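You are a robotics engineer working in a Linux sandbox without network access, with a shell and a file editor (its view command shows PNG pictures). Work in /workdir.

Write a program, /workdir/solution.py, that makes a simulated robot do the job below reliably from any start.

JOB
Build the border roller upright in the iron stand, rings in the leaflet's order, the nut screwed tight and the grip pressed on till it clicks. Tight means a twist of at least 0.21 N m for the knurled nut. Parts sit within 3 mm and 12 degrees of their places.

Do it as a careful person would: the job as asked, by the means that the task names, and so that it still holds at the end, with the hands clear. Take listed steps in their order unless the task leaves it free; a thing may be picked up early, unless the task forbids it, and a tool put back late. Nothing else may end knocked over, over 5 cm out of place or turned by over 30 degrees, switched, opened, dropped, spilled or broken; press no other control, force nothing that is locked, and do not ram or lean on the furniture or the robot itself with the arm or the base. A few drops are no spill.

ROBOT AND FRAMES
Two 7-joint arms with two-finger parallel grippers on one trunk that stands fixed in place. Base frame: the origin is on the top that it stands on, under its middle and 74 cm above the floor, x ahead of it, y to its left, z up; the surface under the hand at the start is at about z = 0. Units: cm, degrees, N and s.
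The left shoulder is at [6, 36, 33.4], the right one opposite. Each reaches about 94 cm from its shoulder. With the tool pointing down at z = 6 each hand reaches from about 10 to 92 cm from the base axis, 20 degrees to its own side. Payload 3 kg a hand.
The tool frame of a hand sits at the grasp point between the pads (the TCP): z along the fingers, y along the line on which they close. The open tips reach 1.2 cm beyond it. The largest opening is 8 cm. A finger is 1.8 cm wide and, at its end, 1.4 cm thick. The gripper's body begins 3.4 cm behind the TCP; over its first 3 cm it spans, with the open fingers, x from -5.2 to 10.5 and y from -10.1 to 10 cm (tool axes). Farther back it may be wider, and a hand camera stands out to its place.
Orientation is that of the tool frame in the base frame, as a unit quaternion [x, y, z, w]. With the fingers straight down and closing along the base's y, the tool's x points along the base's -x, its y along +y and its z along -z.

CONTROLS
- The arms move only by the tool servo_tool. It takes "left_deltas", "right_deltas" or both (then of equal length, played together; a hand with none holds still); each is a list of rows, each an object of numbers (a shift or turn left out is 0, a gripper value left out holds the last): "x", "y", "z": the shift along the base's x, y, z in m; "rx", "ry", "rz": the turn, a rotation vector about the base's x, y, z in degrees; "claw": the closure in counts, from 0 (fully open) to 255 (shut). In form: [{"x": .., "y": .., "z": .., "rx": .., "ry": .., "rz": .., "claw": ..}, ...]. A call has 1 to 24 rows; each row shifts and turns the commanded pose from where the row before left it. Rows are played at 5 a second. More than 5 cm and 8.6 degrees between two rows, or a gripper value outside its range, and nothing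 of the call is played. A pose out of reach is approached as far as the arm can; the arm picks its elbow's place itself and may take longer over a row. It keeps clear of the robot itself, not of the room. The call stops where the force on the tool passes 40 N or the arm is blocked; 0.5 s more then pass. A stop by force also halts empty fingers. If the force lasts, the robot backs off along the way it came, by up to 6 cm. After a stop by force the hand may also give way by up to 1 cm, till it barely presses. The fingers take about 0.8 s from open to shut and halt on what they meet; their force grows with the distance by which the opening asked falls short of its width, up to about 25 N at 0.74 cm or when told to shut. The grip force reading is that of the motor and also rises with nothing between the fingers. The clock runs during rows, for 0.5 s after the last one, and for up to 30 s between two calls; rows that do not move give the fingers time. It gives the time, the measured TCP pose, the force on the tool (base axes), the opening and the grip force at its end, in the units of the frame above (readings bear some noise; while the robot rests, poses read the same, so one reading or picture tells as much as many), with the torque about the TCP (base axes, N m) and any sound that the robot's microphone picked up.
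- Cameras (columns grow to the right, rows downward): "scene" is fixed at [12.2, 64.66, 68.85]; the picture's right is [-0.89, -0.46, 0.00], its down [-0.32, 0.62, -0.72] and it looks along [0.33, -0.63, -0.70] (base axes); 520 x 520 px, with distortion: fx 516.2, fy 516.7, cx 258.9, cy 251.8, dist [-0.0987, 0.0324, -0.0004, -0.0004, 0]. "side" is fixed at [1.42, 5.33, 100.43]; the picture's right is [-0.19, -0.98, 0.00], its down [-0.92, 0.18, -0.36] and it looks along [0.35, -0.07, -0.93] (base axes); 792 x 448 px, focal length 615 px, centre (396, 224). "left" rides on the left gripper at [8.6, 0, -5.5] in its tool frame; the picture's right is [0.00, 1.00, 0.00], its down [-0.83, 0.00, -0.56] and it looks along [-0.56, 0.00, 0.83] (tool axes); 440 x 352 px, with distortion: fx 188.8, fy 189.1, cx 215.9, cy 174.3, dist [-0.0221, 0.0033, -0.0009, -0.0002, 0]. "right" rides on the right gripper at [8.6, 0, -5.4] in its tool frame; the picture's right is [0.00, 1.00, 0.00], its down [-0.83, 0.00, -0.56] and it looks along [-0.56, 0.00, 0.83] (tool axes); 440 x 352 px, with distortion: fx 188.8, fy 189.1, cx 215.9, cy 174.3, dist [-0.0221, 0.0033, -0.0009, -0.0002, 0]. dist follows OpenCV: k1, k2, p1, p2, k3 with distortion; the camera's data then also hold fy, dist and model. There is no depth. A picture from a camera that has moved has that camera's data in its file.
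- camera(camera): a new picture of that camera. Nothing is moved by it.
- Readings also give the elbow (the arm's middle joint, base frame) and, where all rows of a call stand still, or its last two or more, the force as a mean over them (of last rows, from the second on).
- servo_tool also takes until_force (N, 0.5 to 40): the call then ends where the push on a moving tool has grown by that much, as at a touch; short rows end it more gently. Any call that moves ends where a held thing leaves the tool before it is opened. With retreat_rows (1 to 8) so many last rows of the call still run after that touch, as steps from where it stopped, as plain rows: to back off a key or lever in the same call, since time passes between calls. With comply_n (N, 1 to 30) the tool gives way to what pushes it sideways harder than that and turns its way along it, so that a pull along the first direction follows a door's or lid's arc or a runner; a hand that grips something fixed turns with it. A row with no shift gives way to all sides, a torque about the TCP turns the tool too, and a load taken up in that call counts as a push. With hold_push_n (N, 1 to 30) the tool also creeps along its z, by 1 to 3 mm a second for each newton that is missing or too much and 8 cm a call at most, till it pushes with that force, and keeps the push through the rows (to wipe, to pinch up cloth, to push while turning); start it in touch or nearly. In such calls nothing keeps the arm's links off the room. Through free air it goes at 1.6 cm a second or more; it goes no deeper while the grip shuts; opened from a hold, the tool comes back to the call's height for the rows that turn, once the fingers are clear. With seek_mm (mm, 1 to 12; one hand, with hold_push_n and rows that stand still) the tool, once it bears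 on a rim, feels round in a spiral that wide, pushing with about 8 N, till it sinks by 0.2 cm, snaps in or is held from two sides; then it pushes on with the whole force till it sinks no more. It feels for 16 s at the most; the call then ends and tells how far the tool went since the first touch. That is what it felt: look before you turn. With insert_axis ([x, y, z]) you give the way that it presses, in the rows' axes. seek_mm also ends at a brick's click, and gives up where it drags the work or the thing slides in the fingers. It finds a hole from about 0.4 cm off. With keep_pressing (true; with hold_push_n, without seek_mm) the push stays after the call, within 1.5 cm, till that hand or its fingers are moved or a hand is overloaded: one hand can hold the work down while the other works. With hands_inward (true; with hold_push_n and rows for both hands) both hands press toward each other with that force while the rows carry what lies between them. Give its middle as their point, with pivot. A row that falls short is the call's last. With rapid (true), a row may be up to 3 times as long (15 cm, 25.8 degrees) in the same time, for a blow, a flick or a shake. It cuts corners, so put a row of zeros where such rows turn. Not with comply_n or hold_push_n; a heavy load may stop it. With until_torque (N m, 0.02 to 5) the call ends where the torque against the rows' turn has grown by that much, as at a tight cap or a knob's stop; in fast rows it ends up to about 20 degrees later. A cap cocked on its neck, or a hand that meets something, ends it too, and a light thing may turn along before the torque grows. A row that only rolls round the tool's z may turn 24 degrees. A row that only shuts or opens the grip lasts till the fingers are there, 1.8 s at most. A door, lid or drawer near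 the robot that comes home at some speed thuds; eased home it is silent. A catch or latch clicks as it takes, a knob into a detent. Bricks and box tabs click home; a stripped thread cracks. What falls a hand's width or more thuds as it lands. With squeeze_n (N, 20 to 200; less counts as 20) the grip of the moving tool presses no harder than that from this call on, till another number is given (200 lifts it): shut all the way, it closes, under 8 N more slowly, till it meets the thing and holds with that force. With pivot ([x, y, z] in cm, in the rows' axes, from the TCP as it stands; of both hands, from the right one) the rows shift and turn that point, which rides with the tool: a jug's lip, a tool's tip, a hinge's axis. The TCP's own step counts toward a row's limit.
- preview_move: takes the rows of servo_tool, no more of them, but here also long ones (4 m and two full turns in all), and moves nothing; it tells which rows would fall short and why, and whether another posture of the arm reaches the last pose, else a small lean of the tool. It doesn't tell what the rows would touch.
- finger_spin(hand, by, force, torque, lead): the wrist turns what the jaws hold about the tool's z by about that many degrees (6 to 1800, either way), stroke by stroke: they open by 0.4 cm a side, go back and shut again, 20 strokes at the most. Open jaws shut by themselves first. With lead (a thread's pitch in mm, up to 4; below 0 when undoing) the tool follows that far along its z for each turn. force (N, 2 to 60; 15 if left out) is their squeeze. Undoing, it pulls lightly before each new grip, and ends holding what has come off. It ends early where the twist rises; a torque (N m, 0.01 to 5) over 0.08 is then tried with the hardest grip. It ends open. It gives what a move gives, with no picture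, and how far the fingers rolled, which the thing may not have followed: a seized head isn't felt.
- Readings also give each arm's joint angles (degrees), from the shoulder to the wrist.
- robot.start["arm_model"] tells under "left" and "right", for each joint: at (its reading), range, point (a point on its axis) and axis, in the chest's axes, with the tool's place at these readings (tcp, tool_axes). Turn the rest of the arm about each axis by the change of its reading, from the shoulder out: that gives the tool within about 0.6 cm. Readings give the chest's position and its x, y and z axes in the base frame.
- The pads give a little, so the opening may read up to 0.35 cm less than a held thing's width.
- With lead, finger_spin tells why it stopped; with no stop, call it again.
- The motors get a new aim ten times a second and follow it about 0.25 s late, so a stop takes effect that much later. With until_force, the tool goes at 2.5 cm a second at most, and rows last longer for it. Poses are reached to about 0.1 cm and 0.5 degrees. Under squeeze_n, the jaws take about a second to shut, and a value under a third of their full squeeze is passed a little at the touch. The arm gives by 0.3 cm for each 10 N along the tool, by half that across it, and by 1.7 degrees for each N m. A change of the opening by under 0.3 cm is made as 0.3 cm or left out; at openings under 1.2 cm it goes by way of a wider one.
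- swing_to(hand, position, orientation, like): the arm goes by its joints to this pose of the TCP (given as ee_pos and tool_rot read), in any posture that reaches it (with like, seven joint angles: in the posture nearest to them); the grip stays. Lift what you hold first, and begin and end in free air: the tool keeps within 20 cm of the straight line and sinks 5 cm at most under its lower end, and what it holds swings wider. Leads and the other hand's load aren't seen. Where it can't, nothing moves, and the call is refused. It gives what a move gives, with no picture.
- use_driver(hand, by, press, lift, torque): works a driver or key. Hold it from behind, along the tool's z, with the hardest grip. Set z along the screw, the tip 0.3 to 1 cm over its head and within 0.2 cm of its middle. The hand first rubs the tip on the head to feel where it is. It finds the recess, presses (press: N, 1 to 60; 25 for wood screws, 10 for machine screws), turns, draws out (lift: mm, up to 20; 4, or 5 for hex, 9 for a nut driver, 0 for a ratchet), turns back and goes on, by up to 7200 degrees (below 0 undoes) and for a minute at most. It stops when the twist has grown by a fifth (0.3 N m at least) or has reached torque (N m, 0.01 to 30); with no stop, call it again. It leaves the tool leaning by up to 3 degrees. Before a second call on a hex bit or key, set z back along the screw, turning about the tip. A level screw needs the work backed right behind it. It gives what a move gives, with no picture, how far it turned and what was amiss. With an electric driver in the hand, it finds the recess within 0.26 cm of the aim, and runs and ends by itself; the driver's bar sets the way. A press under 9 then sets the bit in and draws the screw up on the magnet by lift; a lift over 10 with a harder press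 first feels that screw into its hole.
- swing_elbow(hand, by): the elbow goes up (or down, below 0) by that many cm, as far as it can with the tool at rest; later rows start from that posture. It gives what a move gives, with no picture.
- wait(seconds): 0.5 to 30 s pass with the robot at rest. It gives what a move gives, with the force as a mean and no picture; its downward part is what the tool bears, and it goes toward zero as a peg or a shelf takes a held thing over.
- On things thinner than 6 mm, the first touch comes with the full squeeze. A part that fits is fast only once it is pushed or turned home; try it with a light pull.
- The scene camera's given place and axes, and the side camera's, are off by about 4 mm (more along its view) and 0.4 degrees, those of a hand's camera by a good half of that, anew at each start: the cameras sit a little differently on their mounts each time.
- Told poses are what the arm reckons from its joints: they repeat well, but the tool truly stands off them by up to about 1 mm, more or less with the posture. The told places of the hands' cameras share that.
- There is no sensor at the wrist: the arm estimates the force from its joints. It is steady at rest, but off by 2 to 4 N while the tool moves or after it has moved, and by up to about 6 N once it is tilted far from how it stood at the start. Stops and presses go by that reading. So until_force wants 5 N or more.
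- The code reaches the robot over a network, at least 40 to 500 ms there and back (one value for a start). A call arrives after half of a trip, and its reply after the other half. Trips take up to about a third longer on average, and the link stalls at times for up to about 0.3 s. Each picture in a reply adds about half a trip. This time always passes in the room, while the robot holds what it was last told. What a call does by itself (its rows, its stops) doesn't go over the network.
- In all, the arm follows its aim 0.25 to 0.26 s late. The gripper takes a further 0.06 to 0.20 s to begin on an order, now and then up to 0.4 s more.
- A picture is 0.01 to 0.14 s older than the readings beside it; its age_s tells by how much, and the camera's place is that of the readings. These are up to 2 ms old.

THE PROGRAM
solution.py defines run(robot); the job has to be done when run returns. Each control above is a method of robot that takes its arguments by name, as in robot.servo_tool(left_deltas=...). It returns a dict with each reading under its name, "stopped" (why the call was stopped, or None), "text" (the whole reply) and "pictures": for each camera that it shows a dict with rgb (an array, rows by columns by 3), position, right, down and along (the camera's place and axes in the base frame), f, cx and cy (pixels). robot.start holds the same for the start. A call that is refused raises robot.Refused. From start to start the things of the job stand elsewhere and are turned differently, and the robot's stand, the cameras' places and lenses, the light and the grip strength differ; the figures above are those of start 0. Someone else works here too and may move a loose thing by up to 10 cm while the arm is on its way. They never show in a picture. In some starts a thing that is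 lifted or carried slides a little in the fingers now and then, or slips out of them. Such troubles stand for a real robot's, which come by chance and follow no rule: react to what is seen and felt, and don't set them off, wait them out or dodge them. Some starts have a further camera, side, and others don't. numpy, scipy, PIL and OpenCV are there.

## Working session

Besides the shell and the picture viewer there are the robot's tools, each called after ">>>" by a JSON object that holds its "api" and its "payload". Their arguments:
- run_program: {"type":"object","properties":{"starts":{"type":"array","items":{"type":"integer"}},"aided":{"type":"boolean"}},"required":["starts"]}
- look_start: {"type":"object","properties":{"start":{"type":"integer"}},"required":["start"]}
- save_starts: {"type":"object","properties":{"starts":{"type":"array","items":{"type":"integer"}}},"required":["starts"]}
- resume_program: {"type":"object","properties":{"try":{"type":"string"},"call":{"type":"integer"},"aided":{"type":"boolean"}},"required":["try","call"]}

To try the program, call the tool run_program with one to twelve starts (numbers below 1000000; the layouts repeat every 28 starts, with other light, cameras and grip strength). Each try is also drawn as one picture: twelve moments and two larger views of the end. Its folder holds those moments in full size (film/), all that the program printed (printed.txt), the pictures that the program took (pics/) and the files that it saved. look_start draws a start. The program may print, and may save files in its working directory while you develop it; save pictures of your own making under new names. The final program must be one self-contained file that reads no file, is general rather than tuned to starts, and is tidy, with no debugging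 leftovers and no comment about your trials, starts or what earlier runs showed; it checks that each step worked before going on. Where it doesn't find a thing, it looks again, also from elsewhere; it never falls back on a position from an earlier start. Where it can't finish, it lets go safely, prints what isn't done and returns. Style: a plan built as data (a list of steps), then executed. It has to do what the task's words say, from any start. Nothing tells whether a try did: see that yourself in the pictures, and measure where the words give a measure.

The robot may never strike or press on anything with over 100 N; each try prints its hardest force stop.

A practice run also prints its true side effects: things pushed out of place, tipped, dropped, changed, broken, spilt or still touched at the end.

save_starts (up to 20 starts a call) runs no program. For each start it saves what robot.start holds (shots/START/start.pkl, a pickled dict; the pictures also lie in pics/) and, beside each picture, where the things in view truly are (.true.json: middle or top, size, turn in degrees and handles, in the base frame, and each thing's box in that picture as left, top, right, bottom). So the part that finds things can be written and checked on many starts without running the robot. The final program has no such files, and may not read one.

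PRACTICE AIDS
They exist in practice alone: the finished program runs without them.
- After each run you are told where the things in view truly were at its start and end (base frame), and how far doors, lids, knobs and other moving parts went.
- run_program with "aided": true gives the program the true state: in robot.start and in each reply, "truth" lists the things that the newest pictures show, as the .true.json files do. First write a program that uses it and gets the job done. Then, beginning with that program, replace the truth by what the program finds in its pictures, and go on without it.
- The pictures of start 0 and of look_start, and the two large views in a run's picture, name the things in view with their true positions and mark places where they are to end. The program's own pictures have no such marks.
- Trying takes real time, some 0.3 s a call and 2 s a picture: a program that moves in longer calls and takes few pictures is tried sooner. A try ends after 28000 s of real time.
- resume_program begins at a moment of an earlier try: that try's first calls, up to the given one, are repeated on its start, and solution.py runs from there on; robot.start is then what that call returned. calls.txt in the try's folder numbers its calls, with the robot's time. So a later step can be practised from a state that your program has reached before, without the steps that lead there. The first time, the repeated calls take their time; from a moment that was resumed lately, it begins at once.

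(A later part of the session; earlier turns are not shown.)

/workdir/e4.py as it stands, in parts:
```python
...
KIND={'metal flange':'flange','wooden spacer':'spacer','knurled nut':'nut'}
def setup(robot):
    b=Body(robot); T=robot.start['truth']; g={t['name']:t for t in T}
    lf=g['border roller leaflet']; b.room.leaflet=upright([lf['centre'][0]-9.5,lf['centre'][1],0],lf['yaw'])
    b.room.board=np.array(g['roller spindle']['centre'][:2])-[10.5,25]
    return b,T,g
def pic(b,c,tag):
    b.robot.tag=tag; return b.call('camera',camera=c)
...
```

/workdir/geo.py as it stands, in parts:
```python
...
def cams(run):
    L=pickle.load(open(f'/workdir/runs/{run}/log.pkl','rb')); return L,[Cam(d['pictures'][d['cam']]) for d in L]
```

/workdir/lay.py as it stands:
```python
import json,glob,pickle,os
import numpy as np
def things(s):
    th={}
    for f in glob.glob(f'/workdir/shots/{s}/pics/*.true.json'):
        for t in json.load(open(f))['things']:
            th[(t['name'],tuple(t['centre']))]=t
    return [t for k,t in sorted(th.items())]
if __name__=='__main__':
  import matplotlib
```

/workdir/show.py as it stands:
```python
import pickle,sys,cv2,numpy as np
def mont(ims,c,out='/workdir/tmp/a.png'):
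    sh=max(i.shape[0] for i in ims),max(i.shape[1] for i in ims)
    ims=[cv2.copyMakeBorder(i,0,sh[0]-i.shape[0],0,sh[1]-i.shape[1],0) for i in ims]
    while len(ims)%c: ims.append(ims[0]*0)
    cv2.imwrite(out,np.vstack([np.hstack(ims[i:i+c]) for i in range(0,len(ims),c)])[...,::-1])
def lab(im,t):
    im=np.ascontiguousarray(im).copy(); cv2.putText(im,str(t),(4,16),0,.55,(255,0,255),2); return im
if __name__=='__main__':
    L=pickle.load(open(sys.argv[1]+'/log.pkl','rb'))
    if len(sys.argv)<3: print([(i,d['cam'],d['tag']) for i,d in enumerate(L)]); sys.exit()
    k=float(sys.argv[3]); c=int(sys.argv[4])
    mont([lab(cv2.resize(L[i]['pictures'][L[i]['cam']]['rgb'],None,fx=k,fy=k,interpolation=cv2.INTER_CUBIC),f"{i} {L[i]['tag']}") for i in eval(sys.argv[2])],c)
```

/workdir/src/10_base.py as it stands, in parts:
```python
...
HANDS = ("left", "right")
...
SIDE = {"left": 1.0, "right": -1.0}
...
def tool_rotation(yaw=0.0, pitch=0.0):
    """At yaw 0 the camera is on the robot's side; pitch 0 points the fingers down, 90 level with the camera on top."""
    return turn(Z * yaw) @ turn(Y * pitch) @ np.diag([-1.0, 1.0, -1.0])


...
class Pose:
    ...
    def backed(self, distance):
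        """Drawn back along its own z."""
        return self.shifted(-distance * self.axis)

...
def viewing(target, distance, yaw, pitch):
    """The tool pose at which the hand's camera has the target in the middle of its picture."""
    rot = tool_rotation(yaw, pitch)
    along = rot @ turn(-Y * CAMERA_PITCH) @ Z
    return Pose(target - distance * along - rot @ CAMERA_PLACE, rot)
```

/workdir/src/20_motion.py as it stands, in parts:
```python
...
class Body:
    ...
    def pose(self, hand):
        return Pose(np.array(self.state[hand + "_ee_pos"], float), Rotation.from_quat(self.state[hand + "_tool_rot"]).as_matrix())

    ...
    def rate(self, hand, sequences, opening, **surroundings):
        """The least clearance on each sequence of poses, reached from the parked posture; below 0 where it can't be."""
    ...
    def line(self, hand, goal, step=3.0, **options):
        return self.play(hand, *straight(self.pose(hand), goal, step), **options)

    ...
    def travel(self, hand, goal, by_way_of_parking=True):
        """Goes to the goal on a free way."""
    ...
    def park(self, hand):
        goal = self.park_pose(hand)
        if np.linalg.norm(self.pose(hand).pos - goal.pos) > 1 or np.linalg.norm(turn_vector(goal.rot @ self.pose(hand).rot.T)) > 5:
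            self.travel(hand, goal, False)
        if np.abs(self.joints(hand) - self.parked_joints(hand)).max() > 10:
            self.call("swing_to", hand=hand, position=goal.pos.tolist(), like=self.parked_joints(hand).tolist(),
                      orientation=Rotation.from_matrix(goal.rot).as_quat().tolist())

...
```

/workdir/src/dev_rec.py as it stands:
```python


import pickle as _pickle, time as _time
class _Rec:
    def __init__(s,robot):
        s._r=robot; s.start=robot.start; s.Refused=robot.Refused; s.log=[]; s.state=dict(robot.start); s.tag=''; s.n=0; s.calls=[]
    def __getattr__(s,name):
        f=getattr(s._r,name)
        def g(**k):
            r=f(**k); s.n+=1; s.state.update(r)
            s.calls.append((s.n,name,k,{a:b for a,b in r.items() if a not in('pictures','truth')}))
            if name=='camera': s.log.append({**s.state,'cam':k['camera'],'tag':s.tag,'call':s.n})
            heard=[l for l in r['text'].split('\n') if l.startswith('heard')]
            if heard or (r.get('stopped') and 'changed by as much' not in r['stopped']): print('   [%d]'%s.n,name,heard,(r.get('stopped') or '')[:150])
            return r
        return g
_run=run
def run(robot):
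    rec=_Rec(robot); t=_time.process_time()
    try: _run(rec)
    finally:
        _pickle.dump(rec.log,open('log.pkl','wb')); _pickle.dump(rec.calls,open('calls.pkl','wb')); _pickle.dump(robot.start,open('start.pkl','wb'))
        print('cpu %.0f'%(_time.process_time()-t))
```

>>> {"api": "run_program", "payload": {"starts": [0], "aided": true}}

```text
start 0: the program ran to its end; ended at 295 s after 173 calls; force stops 0; side effects: roller nut is still touched; picture: runs/019_start0/film.png
truly, at the start (base frame, cm): iron stand middle [37.0, -2.0, 2.5], turned -90.0 degrees; roller spindle middle [47.5, 23.0, 2.2], turned -97.0 degrees; metal flange middle [37.2, 16.1, 1.0], turned -170.0 degrees; bar ring middle [46.9, -6.4, 1.2], turned 97.0 degrees; wooden spacer middle [24.2, 30.6, 1.0], turned -148.0 degrees; dot ring middle [17.6, 12.8, 0.6], turned 71.0 degrees; wooden spacer middle [50.3, 5.4, 1.0], turned -49.0 degrees; leaf ring middle [21.4, -11.9, 1.1], turned 56.0 degrees; wooden spacer middle [36.5, -32.7, 1.0], turned -91.0 degrees; diamond ring middle [33.4, 28.5, 1.2], turned -77.0 degrees; wooden spacer middle [37.4, -23.9, 1.0], turned 81.0 degrees; cross ring middle [46.3, -36.3, 1.2], turned 79.0 degrees; metal flange middle [28.9, -32.2, 1.0], turned -122.0 degrees; knurled nut middle [37.0, -18.4, 1.1], turned -1.0 degrees; wooden grip middle [35.1, -40.6, 1.9], turned 129.0 degrees; border roller leaflet middle [64.2, -2.0, 13.3], turned -90.0 degrees
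truly, at the end (base frame, cm): iron stand middle [37.0, -2.0, 2.5], turned -90.0 degrees; roller spindle middle [37.0, -2.0, 14.4], turned -91.0 degrees; metal flange middle [37.2, 16.1, 1.0], turned -170.0 degrees; bar ring middle [46.9, -6.4, 1.2], turned 97.0 degrees; wooden spacer middle [24.2, 30.6, 1.0], turned -148.0 degrees; dot ring middle [37.0, -2.0, 14.5], turned 89.0 degrees; wooden spacer middle [50.3, 5.4, 1.0], turned -49.0 degrees; leaf ring middle [37.0, -2.0, 13.3], turned 89.0 degrees; wooden spacer middle [36.5, -32.7, 1.0], turned -91.0 degrees; diamond ring middle [33.4, 28.5, 1.2], turned -77.0 degrees; wooden spacer middle [37.4, -23.9, 1.0], turned 81.0 degrees; cross ring middle [37.0, -2.0, 12.1], turned 89.0 degrees; metal flange middle [28.9, -32.2, 1.0], turned -122.0 degrees; knurled nut middle [37.0, -2.1, 23.5], turned -2.0 degrees; wooden grip middle [35.1, -40.6, 1.9], turned 129.0 degrees; border roller board middle [37.0, -2.0, 0.8], turned -90.0 degrees
[('roller spindle', [37.0, -2.0, 12.1], -90.0, 0)]
cross ring [46.3, -36.3, 1.2] [('cross ring', [46.3, -36.3, 1.2], 79.0, 0)]
[46.3, -36.3, 1.2]
cross ring 40 bottom 19.52 ([37.0, -2.0, 20.2], 131.0, 1)
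cross ring 25 bottom 19.54 ([37.0, -2.0, 9.8], 90.0, 0)
leaf ring [21.4, -11.9, 1.1] [('leaf ring', [21.4, -11.9, 1.1], 56.0, 12)]
[21.4, -11.9, 1.1]
leaf ring -10 bottom 19.48 ([37.0, -2.1, 19.5], 90.0, 11)
leaf ring -7 bottom 19.49 ([37.0, -2.0, 11.0], 92.0, 0)
dot ring [17.6, 12.8, 0.6] [('dot ring', [17.6, 12.8, 0.6], 71.0, 0)]
[17.6, 12.8, 0.6]
dot ring 6 bottom 19.82 ([37.0, -2.0, 12.2], 91.0, 0)
knurled nut [37.0, -18.4, 1.1] [('knurled nut', [37.0, -18.4, 1.1], -1.0, 0)]
[37.0, -18.4, 1.1]
nut (0, 0, 0) [-0.01  0.03  0.02] [ 0.01  0.06 -2.3 ] ([37.0, -1.9, 21.2], 0.0, 0)
nut (0.05, 0, 0) [-0.02 -0.02  0.01] [ 0.06 -0.   -2.3 ] ([37.1, -2.0, 21.2], 0.0, 0)
nut (-0.1, 0, 0) [-0.04 -0.    0.06] [-0.09  0.02 -2.3 ] ([36.9, -2.0, 21.2], 0.0, 0)
nut (0, 0.1, 0) [0.   0.05 0.09] [ 0.02  0.09 -2.29] ([37.0, -1.9, 21.2], 0.0, 0)
nut (0.15, 0, 0) [ 0.   -0.02 -0.02] [ 0.17  0.03 -2.29] ([37.2, -2.0, 21.2], 0.0, 1)
nut (0, -0.2, 0) [ 0.   -0.06  0.01] [ 0.02 -0.21 -0.36] ([37.0, -2.2, 23.2], -1.0, 0)
    seek [ 0.11 -0.28 -2.45] [('roller spindle', [37.1, -2.1, 12.1], -89.0, 1), ('knurled nut', [37.1, -2.3, 21.2], -1.0, 1)] the right tool went since the first touch: [0.08, -0.06, -0.16]
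nut (0.2, 0.2, 0) [-0.05 -0.03  0.03] [ 0.19  0.22 -0.58] ([37.2, -1.8, 23.1], -2.0, 2)
    seek [ 0.24  0.23 -0.59] [('roller spindle', [37.0, -2.0, 12.1], -90.0, 0), ('knurled nut', [37.3, -1.7, 23.1], -1.0, 2)] the right tool went since the first touch: [0.03, -0.03, 0.0]
nut (0, 0, 3) [-0.01 -0.03 -0.04] [ 0.04 -0.09 -2.43] ([37.0, -2.0, 21.2], -2.0, 0)
nut (0, 0, 6) [-0.01  0.02  0.06] [ 0.03 -0.09 -2.36] ([37.1, -2.0, 21.2], -2.0, 0)
cpu 3
```

```bash
cd /workdir; cut -c1-260 $(ls -d runs/*/ | tail -1)printed.txt | head -20
```

```text
[('roller spindle', [37.0, -2.0, 12.1], -90.0, 0)]
cross ring [46.3, -36.3, 1.2] [('cross ring', [46.3, -36.3, 1.2], 79.0, 0)]
[46.3, -36.3, 1.2]
cross ring 40 bottom 19.52 ([37.0, -2.0, 20.2], 131.0, 1)
cross ring 25 bottom 19.54 ([37.0, -2.0, 9.8], 90.0, 0)
leaf ring [21.4, -11.9, 1.1] [('leaf ring', [21.4, -11.9, 1.1], 56.0, 12)]
[21.4, -11.9, 1.1]
leaf ring -10 bottom 19.48 ([37.0, -2.1, 19.5], 90.0, 11)
leaf ring -7 bottom 19.49 ([37.0, -2.0, 11.0], 92.0, 0)
dot ring [17.6, 12.8, 0.6] [('dot ring', [17.6, 12.8, 0.6], 71.0, 0)]
[17.6, 12.8, 0.6]
dot ring 6 bottom 19.82 ([37.0, -2.0, 12.2], 91.0, 0)
knurled nut [37.0, -18.4, 1.1] [('knurled nut', [37.0, -18.4, 1.1], -1.0, 0)]
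[37.0, -18.4, 1.1]
nut (0, 0, 0) [-0.01  0.03  0.02] [ 0.01  0.06 -2.3 ] ([37.0, -1.9, 21.2], 0.0, 0)
nut (0.05, 0, 0) [-0.02 -0.02  0.01] [ 0.06 -0.   -2.3 ] ([37.1, -2.0, 21.2], 0.0, 0)
nut (-0.1, 0, 0) [-0.04 -0.    0.06] [-0.09  0.02 -2.3 ] ([36.9, -2.0, 21.2], 0.0, 0)
nut (0, 0.1, 0) [0.   0.05 0.09] [ 0.02  0.09 -2.29] ([37.0, -1.9, 21.2], 0.0, 0)
nut (0.15, 0, 0) [ 0.   -0.02 -0.02] [ 0.17  0.03 -2.29] ([37.2, -2.0, 21.2], 0.0, 1)
nut (0, -0.2, 0) [ 0.   -0.06  0.01] [ 0.02 -0.21 -0.36] ([37.0, -2.2, 23.2], -1.0, 0)
```

```bash
cd /workdir && python3 - <<'EOF'
from lay import things
import numpy as np
for s in range(0,28,3):
    g={t['name']:t for t in things(s)}
    print(s,np.round(np.array(g['border roller leaflet']['centre'])-g['roller spindle']['centre'],1),g['border roller leaflet']['yaw'],np.round(np.array(g['iron stand']['centre'])-g['roller spindle']['centre'],1),g['roller spindle']['centre'])
s=open('e4.py').read()
head=s[:s.index("def run(robot):")]
body='''def run(robot):
    b,T,g=setup(robot)
    for h in HANDS: b.line(h,Pose(b.pose(h).pos*[1,1,0]+[0,0,37],b.pose(h).rot))
    for h in HANDS: b.park(h)
    sx,sy,_=g['iron stand']['centre']; S=np.array([sx,sy,4.4])
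    P=[t for t in T if t['name'] not in('iron stand','border roller leaflet','roller spindle')]
    sp=np.array(g['roller spindle']['centre'])
    b.room.things=lambda: [(sx,sy,7,1.6),(sx,sy,3.4,4.4)]+[(*u['centre'][:2],max(u['size'])/2,u['foot_top_z'][1]) for u in P]+[(sp[0],sp[1]+k,1.5,3.7) for k in range(-9,10,3)]
    def look(h,pose,tag):
        try: b.travel(h,pose); pic(b,h,tag)
        except Failed as e: print(tag,e)
    lf=np.array(g['border roller leaflet']['centre'])
    for h in HANDS:
        for tgt in ([42,34*SIDE[h],0],[42,10*SIDE[h],0],[26,16*SIDE[h],0]):
            look(h,viewing(np.array(tgt,float),37,0,34.3),'survey')
        look(h,viewing(lf+[6,7*SIDE[h],9],28,0,-25),'leaflet')
        for y,p,d in ((-60,0,16),(0,-10,15),(60,0,16),(20,45,15),(-20,20,24)):
            look(h,viewing(S,d,y-40*SIDE[h],p),'stand')
        if h=='left':
            G=Pose(sp+[0,1.5,0],tool_rotation(90)); look(h,G.backed(16),'spindle'); look(h,G.backed(8),'spindle')
        mine=[t for t in P if (t['centre'][1]>sy)==(h=='left') and (t['name'] in KIND or t['name']=='wooden grip' or t['tilt'])]
        for t in sorted(mine,key=lambda t:-t['tilt'])[:4]:
            c=[Pose(np.array(t['centre'])+Z,tool_rotation(y,p)) for y in range(-180,180,30) for p in(0,-18,18,35)]
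            sc=b.rate(h,[[G.backed(14),G.backed(7)] for G in c],6.4); G=c[int(np.argmax(np.minimum(sc,3)+b.random.random(len(c))))]
            if sc.max()>2: look(h,G.backed(14),'hover '+t['name']); look(h,G.backed(7),'hover '+t['name'])
        b.park(h)
'''
open('e12.py','w').write(head+body)
EOF
cat src/10_base.py src/20_motion.py e12.py src/dev_rec.py > solution.py
```

```text
0 [ 16.7 -25.   11.1] -90.0 [-10.5 -25.    0.3] [47.5, 23.0, 2.2]
3 [ 16.5 -23.6  11.1] -91.0 [-10.7 -24.9   0.3] [48.1, 18.7, 2.2]
6 [ 16.9 -31.6  11.1] -90.0 [-10.5 -25.    0.3] [47.5, 23.0, 2.2]
9 [ 16.6 -28.4  11.1] -91.0 [ -7.1 -22.9   0.3] [47.5, 13.0, 2.2]
12 [ 16.5 -30.7  11.1] -89.0 [-10.5 -25.    0.3] [47.5, 28.0, 2.2]
15 [ 16.6 -27.6  11.1] -91.0 [-10.5 -25.    0.3] [47.5, 23.0, 2.2]
18 [ 17.3 -24.6  11.1] -89.0 [-10.3 -25.1   0.3] [47.5, 22.5, 2.2]
21 [ 16.7 -25.   11.1] -90.0 [ -4.8 -27.9   0.3] [47.5, 13.0, 2.2]
24 [ 16.7 -23.5  11.1] -90.0 [ -3.5 -24.2   0.3] [42.5, 18.0, 2.2]
27 [ 16.7 -25.   11.1] -90.0 [ -2.2 -23.6   0.3] [47.5, 28.0, 2.2]
```

>>> {"api": "run_program", "payload": {"starts": [30,45,52,55,37,48], "aided": true}}

```text
start 30: the program ran to its end; ended at 122 s after 75 calls; force stops 0; side effects: none; picture: runs/020_start30/film.png
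truly, at the start (base frame, cm): iron stand middle [31.6, -10.0, 2.5], turned -115.0 degrees; roller spindle middle [42.5, 18.0, 2.2], turned -100.0 degrees; metal flange middle [36.6, 13.3, 1.0], turned -172.0 degrees; bar ring middle [39.9, -28.4, 1.2], turned -60.0 degrees; wooden spacer middle [8.1, 24.2, 0.4], turned -117.0 degrees; dot ring middle [30.9, 26.1, 1.2], turned -122.0 degrees; wooden spacer middle [43.2, -1.4, 1.0], turned -73.0 degrees; leaf ring middle [12.7, -7.6, 0.6], turned 167.0 degrees; wooden spacer middle [17.2, -28.9, 1.0], turned 104.0 degrees; diamond ring middle [9.7, 10.9, 0.6], turned -32.0 degrees; wooden spacer middle [36.8, -21.3, 1.0], turned 21.0 degrees; cross ring middle [20.1, -44.4, 1.2], turned -19.0 degrees; metal flange middle [31.8, -46.3, 1.0], turned 44.0 degrees; knurled nut middle [44.6, -8.2, 1.1], turned 78.0 degrees; wooden grip middle [38.0, -43.2, 1.9], turned -155.0 degrees; border roller leaflet middle [59.2, -7.0, 13.3], turned -90.0 degrees
truly, at the end (base frame, cm): iron stand middle [31.6, -10.0, 2.5], turned -115.0 degrees; roller spindle middle [42.5, 18.0, 2.2], turned -100.0 degrees; metal flange middle [36.6, 13.3, 1.0], turned -172.0 degrees; bar ring middle [39.9, -28.4, 1.2], turned -60.0 degrees; wooden spacer middle [8.1, 24.2, 0.4], turned -117.0 degrees; dot ring middle [30.9, 26.1, 1.2], turned -122.0 degrees; wooden spacer middle [43.2, -1.4, 1.0], turned -73.0 degrees; leaf ring middle [12.7, -7.6, 0.6], turned 167.0 degrees; wooden spacer middle [17.2, -28.9, 1.0], turned 104.0 degrees; diamond ring middle [9.7, 10.9, 0.6], turned -32.0 degrees; wooden spacer middle [36.8, -21.3, 1.0], turned 21.0 degrees; cross ring middle [20.1, -44.4, 1.2], turned -19.0 degrees; metal flange middle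 [31.8, -46.3, 1.0], turned 44.0 degrees; knurled nut middle [44.6, -8.2, 1.1], turned 78.0 degrees; wooden grip middle [38.0, -43.2, 1.9], turned -155.0 degrees; address label middle [23.5, -66.5, 7.5], turned -90.0 degrees
cpu 5

start 45: the program ran to its end; ended at 136 s after 82 calls; force stops 0; side effects: none; picture: runs/020_start45/film.png
truly, at the start (base frame, cm): iron stand middle [31.7, -3.6, 2.5], turned -70.0 degrees; roller spindle middle [42.5, 23.0, 2.2], turned -100.0 degrees; metal flange middle [32.5, 18.7, 1.0], turned -22.0 degrees; bar ring middle [43.0, -16.5, 1.2], turned 164.0 degrees; wooden spacer middle [16.4, 23.1, 0.9], turned 145.0 degrees; dot ring middle [27.2, 30.2, 1.2], turned -4.0 degrees; wooden spacer middle [45.8, 5.0, 1.0], turned 23.0 degrees; leaf ring middle [17.4, -8.4, 1.2], turned 32.0 degrees; wooden spacer middle [45.4, -33.1, 1.0], turned -134.0 degrees; diamond ring middle [13.3, 13.3, 0.6], turned 161.0 degrees; wooden spacer middle [31.4, -17.7, 1.0], turned -87.0 degrees; cross ring middle [31.9, -28.6, 1.2], turned 138.0 degrees; metal flange middle [38.9, -33.1, 1.0], turned -88.0 degrees; knurled nut middle [44.3, -3.7, 1.1], turned -71.0 degrees; wooden grip middle [33.5, -38.7, 1.9], turned 26.0 degrees; border roller leaflet middle [59.8, -2.2, 13.3], turned -89.0 degrees
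truly, at the end (base frame, cm): iron stand middle [31.7, -3.6, 2.5], turned -70.0 degrees; roller spindle middle [42.5, 23.0, 2.2], turned -100.0 degrees; metal flange middle [32.5, 18.7, 1.0], turned -22.0 degrees; bar ring middle [43.0, -16.5, 1.2], turned 164.0 degrees; wooden spacer middle [16.4, 23.1, 0.9], turned 145.0 degrees; dot ring middle [27.2, 30.2, 1.2], turned -4.0 degrees; wooden spacer middle [45.8, 5.0, 1.0], turned 23.0 degrees; leaf ring middle [17.4, -8.4, 1.2], turned 32.0 degrees; wooden spacer middle [45.4, -33.1, 1.0], turned -134.0 degrees; diamond ring middle [13.3, 13.3, 0.6], turned 161.0 degrees; wooden spacer middle [31.4, -17.7, 1.0], turned -87.0 degrees; cross ring middle [31.9, -28.6, 1.2], turned 138.0 degrees; metal flange middle [38.9, -33.1, 1.0], turned -88.0 degrees; knurled nut middle [44.3, -3.7, 1.1], turned -71.0 degrees; wooden grip middle [33.5, -38.7, 1.9], turned 26.0 degrees; address label middle [23.5, -61.5, 7.5], turned -90.0 degrees
cpu 5

start 52: the program ran to its end; ended at 129 s after 76 calls; force stops 0; side effects: none; picture: runs/020_start52/film.png
truly, at the start (base frame, cm): iron stand middle [39.0, -6.2, 2.5], turned -165.0 degrees; roller spindle middle [42.5, 18.0, 2.2], turned -129.0 degrees; metal flange middle [32.5, 15.5, 1.0], turned -90.0 degrees; bar ring middle [33.0, -28.5, 1.2], turned -82.0 degrees; wooden spacer middle [16.9, 25.7, 1.0], turned -1.0 degrees; dot ring middle [8.9, 6.0, 0.6], turned 180.0 degrees; wooden spacer middle [34.3, 6.6, 1.0], turned -90.0 degrees; leaf ring middle [18.6, -15.7, 1.2], turned 162.0 degrees; wooden spacer middle [21.9, -24.5, 1.0], turned -64.0 degrees; diamond ring middle [25.4, 8.6, 1.2], turned -149.0 degrees; wooden spacer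 middle [34.5, -21.8, 1.0], turned 80.0 degrees; cross ring middle [20.6, -44.9, 1.2], turned -25.0 degrees; metal flange middle [22.4, -35.5, 1.0], turned 156.0 degrees; knurled nut middle [44.6, -18.5, 1.1], turned 16.0 degrees; wooden grip middle [31.3, -36.3, 1.9], turned 153.0 degrees; border roller leaflet middle [59.2, -5.5, 13.3], turned -90.0 degrees
truly, at the end (base frame, cm): iron stand middle [39.0, -6.2, 2.5], turned -165.0 degrees; roller spindle middle [42.5, 18.0, 2.2], turned -129.0 degrees; metal flange middle [32.5, 15.5, 1.0], turned -90.0 degrees; bar ring middle [33.0, -28.5, 1.2], turned -82.0 degrees; wooden spacer middle [16.9, 25.7, 1.0], turned -1.0 degrees; dot ring middle [8.9, 6.0, 0.6], turned 180.0 degrees; wooden spacer middle [34.3, 6.6, 1.0], turned -90.0 degrees; leaf ring middle [18.6, -15.7, 1.2], turned 162.0 degrees; wooden spacer middle [21.9, -24.5, 1.0], turned -64.0 degrees; diamond ring middle [25.4, 8.6, 1.2], turned -149.0 degrees; wooden spacer middle [34.5, -21.8, 1.0], turned 80.0 degrees; cross ring middle [20.6, -44.9, 1.2], turned -25.0 degrees; metal flange middle [22.4, -35.5, 1.0], turned 156.0 degrees; knurled nut middle [44.6, -18.5, 1.1], turned 16.0 degrees; wooden grip middle [31.3, -36.3, 1.9], turned 153.0 degrees; address label middle [23.5, -66.5, 7.5], turned -90.0 degrees
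cpu 5

start 55: the program ran to its end; ended at 130 s after 76 calls; force stops 0; side effects: none; picture: runs/020_start55/film.png
truly, at the start (base frame, cm): iron stand middle [45.3, 4.4, 2.5], turned 76.0 degrees; roller spindle middle [47.5, 28.0, 2.2], turned -133.0 degrees; metal flange middle [37.5, 25.5, 1.0], turned -90.0 degrees; bar ring middle [38.0, -18.5, 1.2], turned -82.0 degrees; wooden spacer middle [12.3, 26.0, 0.4], turned -100.0 degrees; dot ring middle [33.1, 35.2, 1.2], turned -5.0 degrees; wooden spacer middle [42.9, 21.8, 1.0], turned 86.0 degrees; leaf ring middle [23.7, -6.1, 1.2], turned -108.0 degrees; wooden spacer middle [39.9, -28.3, 1.0], turned 164.0 degrees; diamond ring middle [22.4, 17.3, 1.2], turned -60.0 degrees; wooden spacer middle [39.5, -11.2, 1.0], turned -39.0 degrees; cross ring middle [47.2, -29.8, 1.2], turned -97.0 degrees; metal flange middle [30.4, -32.9, 1.0], turned -115.0 degrees; knurled nut middle [45.6, -9.4, 1.1], turned 75.0 degrees; wooden grip middle [55.2, -20.9, 1.3], turned 17.0 degrees; border roller leaflet middle [64.2, 3.0, 13.3], turned -90.0 degrees
truly, at the end (base frame, cm): iron stand middle [45.3, 4.4, 2.5], turned 76.0 degrees; roller spindle middle [47.5, 28.0, 2.2], turned -133.0 degrees; metal flange middle [37.5, 25.5, 1.0], turned -90.0 degrees; bar ring middle [38.0, -18.5, 1.2], turned -82.0 degrees; wooden spacer middle [12.3, 26.0, 0.4], turned -100.0 degrees; dot ring middle [33.1, 35.2, 1.2], turned -5.0 degrees; wooden spacer middle [42.9, 21.8, 1.0], turned 86.0 degrees; leaf ring middle [23.7, -6.1, 1.2], turned -108.0 degrees; wooden spacer middle [39.9, -28.3, 1.0], turned 164.0 degrees; diamond ring middle [22.4, 17.3, 1.2], turned -60.0 degrees; wooden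 spacer middle [39.5, -11.2, 1.0], turned -39.0 degrees; cross ring middle [47.2, -29.8, 1.2], turned -97.0 degrees; metal flange middle [30.4, -32.9, 1.0], turned -115.0 degrees; knurled nut middle [45.6, -9.4, 1.1], turned 75.0 degrees; wooden grip middle [55.3, -21.1, 1.3], turned 12.0 degrees; address label middle [28.5, -56.5, 7.5], turned -90.0 degrees
cpu 5

start 37: the program ran to its end; ended at 147 s after 80 calls; force stops 0; side effects: none; picture: runs/020_start37/film.png
truly, at the start (base frame, cm): iron stand middle [40.4, -9.9, 2.5], turned 97.0 degrees; roller spindle middle [47.5, 13.0, 2.2], turned -112.0 degrees; metal flange middle [37.5, 10.5, 1.0], turned -90.0 degrees; bar ring middle [37.2, -29.6, 1.2], turned 127.0 degrees; wooden spacer middle [21.6, 4.2, 0.9], turned -79.0 degrees; dot ring middle [30.7, 24.5, 1.2], turned -118.0 degrees; wooden spacer middle [37.7, 2.1, 1.0], turned 77.0 degrees; leaf ring middle [24.6, -19.2, 1.2], turned -91.0 degrees; wooden spacer middle [23.5, -41.0, 1.0], turned 27.0 degrees; diamond ring middle [22.4, 11.0, 1.2], turned -93.0 degrees; wooden spacer middle [44.7, -25.5, 1.0], turned 78.0 degrees; cross ring middle [25.1, -49.8, 1.2], turned -4.0 degrees; metal flange middle [38.5, -45.8, 1.0], turned 56.0 degrees; knurled nut middle [50.4, -28.2, 1.1], turned -146.0 degrees; wooden grip middle [29.0, -39.4, 1.9], turned 143.0 degrees; border roller leaflet middle [64.1, -15.4, 13.3], turned -91.0 degrees
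truly, at the end (base frame, cm): iron stand middle [40.4, -9.9, 2.5], turned 97.0 degrees; roller spindle middle [47.5, 13.0, 2.2], turned -112.0 degrees; metal flange middle [37.5, 10.5, 1.0], turned -90.0 degrees; bar ring middle [37.2, -29.6, 1.2], turned 127.0 degrees; wooden spacer middle [21.6, 4.2, 0.9], turned -79.0 degrees; dot ring middle [30.7, 24.5, 1.2], turned -118.0 degrees; wooden spacer middle [37.7, 2.1, 1.0], turned 77.0 degrees; leaf ring middle [24.6, -19.2, 1.2], turned -91.0 degrees; wooden spacer middle [23.5, -41.0, 1.0], turned 27.0 degrees; diamond ring middle [22.4, 11.0, 1.2], turned -93.0 degrees; wooden spacer middle [44.7, -25.5, 1.0], turned 78.0 degrees; cross ring middle [25.1, -49.8, 1.2], turned -4.0 degrees; metal flange middle [38.5, -45.8, 1.0], turned 56.0 degrees; knurled nut middle [50.4, -28.2, 1.1], turned -146.0 degrees; wooden grip middle [29.0, -39.4, 1.9], turned 143.0 degrees; yellow t-shirt middle [25.3, 48.9, 3.2], its own corners (two of the hem, then the upper outer ends) [[17.4, 48.5, 0.1], [24.6, 49.4, 0.1], [30.2, 39.1, 0.1], [19.8, 56.6, 0.1]], the middle of its top edge [33.6, 46.7, 0.5], 20% lying open
cpu 5

start 48: the program ran to its end; ended at 127 s after 78 calls; force stops 0; side effects: none; picture: runs/020_start48/film.png
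truly, at the start (base frame, cm): iron stand middle [37.7, -2.9, 2.5], turned -90.0 degrees; roller spindle middle [48.0, 22.2, 2.2], turned -97.0 degrees; metal flange middle [38.1, 19.6, 1.0], turned -90.0 degrees; bar ring middle [38.8, -24.4, 1.2], turned -82.0 degrees; wooden spacer middle [28.4, 34.9, 1.0], turned -174.0 degrees; dot ring middle [35.7, 35.1, 1.2], turned 60.0 degrees; wooden spacer middle [39.1, 6.3, 1.0], turned 22.0 degrees; leaf ring middle [24.0, -12.8, 1.2], turned 101.0 degrees; wooden spacer middle [40.7, -39.1, 1.0], turned 117.0 degrees; diamond ring middle [31.6, 16.1, 1.2], turned -75.0 degrees; wooden spacer middle [48.7, -21.5, 1.0], turned 127.0 degrees; cross ring middle [48.8, -37.6, 1.2], turned -176.0 degrees; metal flange middle [28.4, -24.6, 1.0], turned 116.0 degrees; knurled nut middle [49.9, -3.3, 1.1], turned -13.0 degrees; wooden grip middle [28.9, -38.8, 1.9], turned 5.0 degrees; border roller leaflet middle [64.7, -5.3, 13.3], turned -91.0 degrees
truly, at the end (base frame, cm): iron stand middle [37.7, -2.9, 2.5], turned -90.0 degrees; roller spindle middle [48.0, 22.2, 2.2], turned -97.0 degrees; metal flange middle [38.1, 19.6, 1.0], turned -90.0 degrees; bar ring middle [38.8, -24.4, 1.2], turned -82.0 degrees; wooden spacer middle [28.4, 34.9, 1.0], turned -174.0 degrees; dot ring middle [35.7, 35.1, 1.2], turned 60.0 degrees; wooden spacer middle [39.1, 6.3, 1.0], turned 22.0 degrees; leaf ring middle [24.0, -12.8, 1.2], turned 101.0 degrees; wooden spacer middle [40.7, -39.1, 1.0], turned 117.0 degrees; diamond ring middle [31.6, 16.1, 1.2], turned -75.0 degrees; wooden spacer middle [48.7, -21.5, 1.0], turned 127.0 degrees; cross ring middle [48.8, -37.6, 1.2], turned -176.0 degrees; metal flange middle [28.4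, -24.6, 1.0], turned 116.0 degrees; knurled nut middle [49.9, -3.3, 1.1], turned -13.0 degrees; wooden grip middle [28.9, -38.8, 1.9], turned 5.0 degrees; address label middle [28.5, -61.5, 7.5], turned -90.0 degrees
cpu 5
```

```bash
cd /workdir && python3 - <<'EOF'
from geo import *
from show import *
ims=[]
for s in (30,45,52,55,37,48):
    L,C=cams(f'020_start{s}')
    sv=[i for i,d in enumerate(L) if d['tag']=='survey']; lf=[i for i,d in enumerate(L) if d['tag']=='leaflet']
    ims+=[lab(C[sv[1]].rgb,s),lab(C[lf[s%2]].rgb,s)]
mont(ims,4)
EOF
```

```text
(no output)
```

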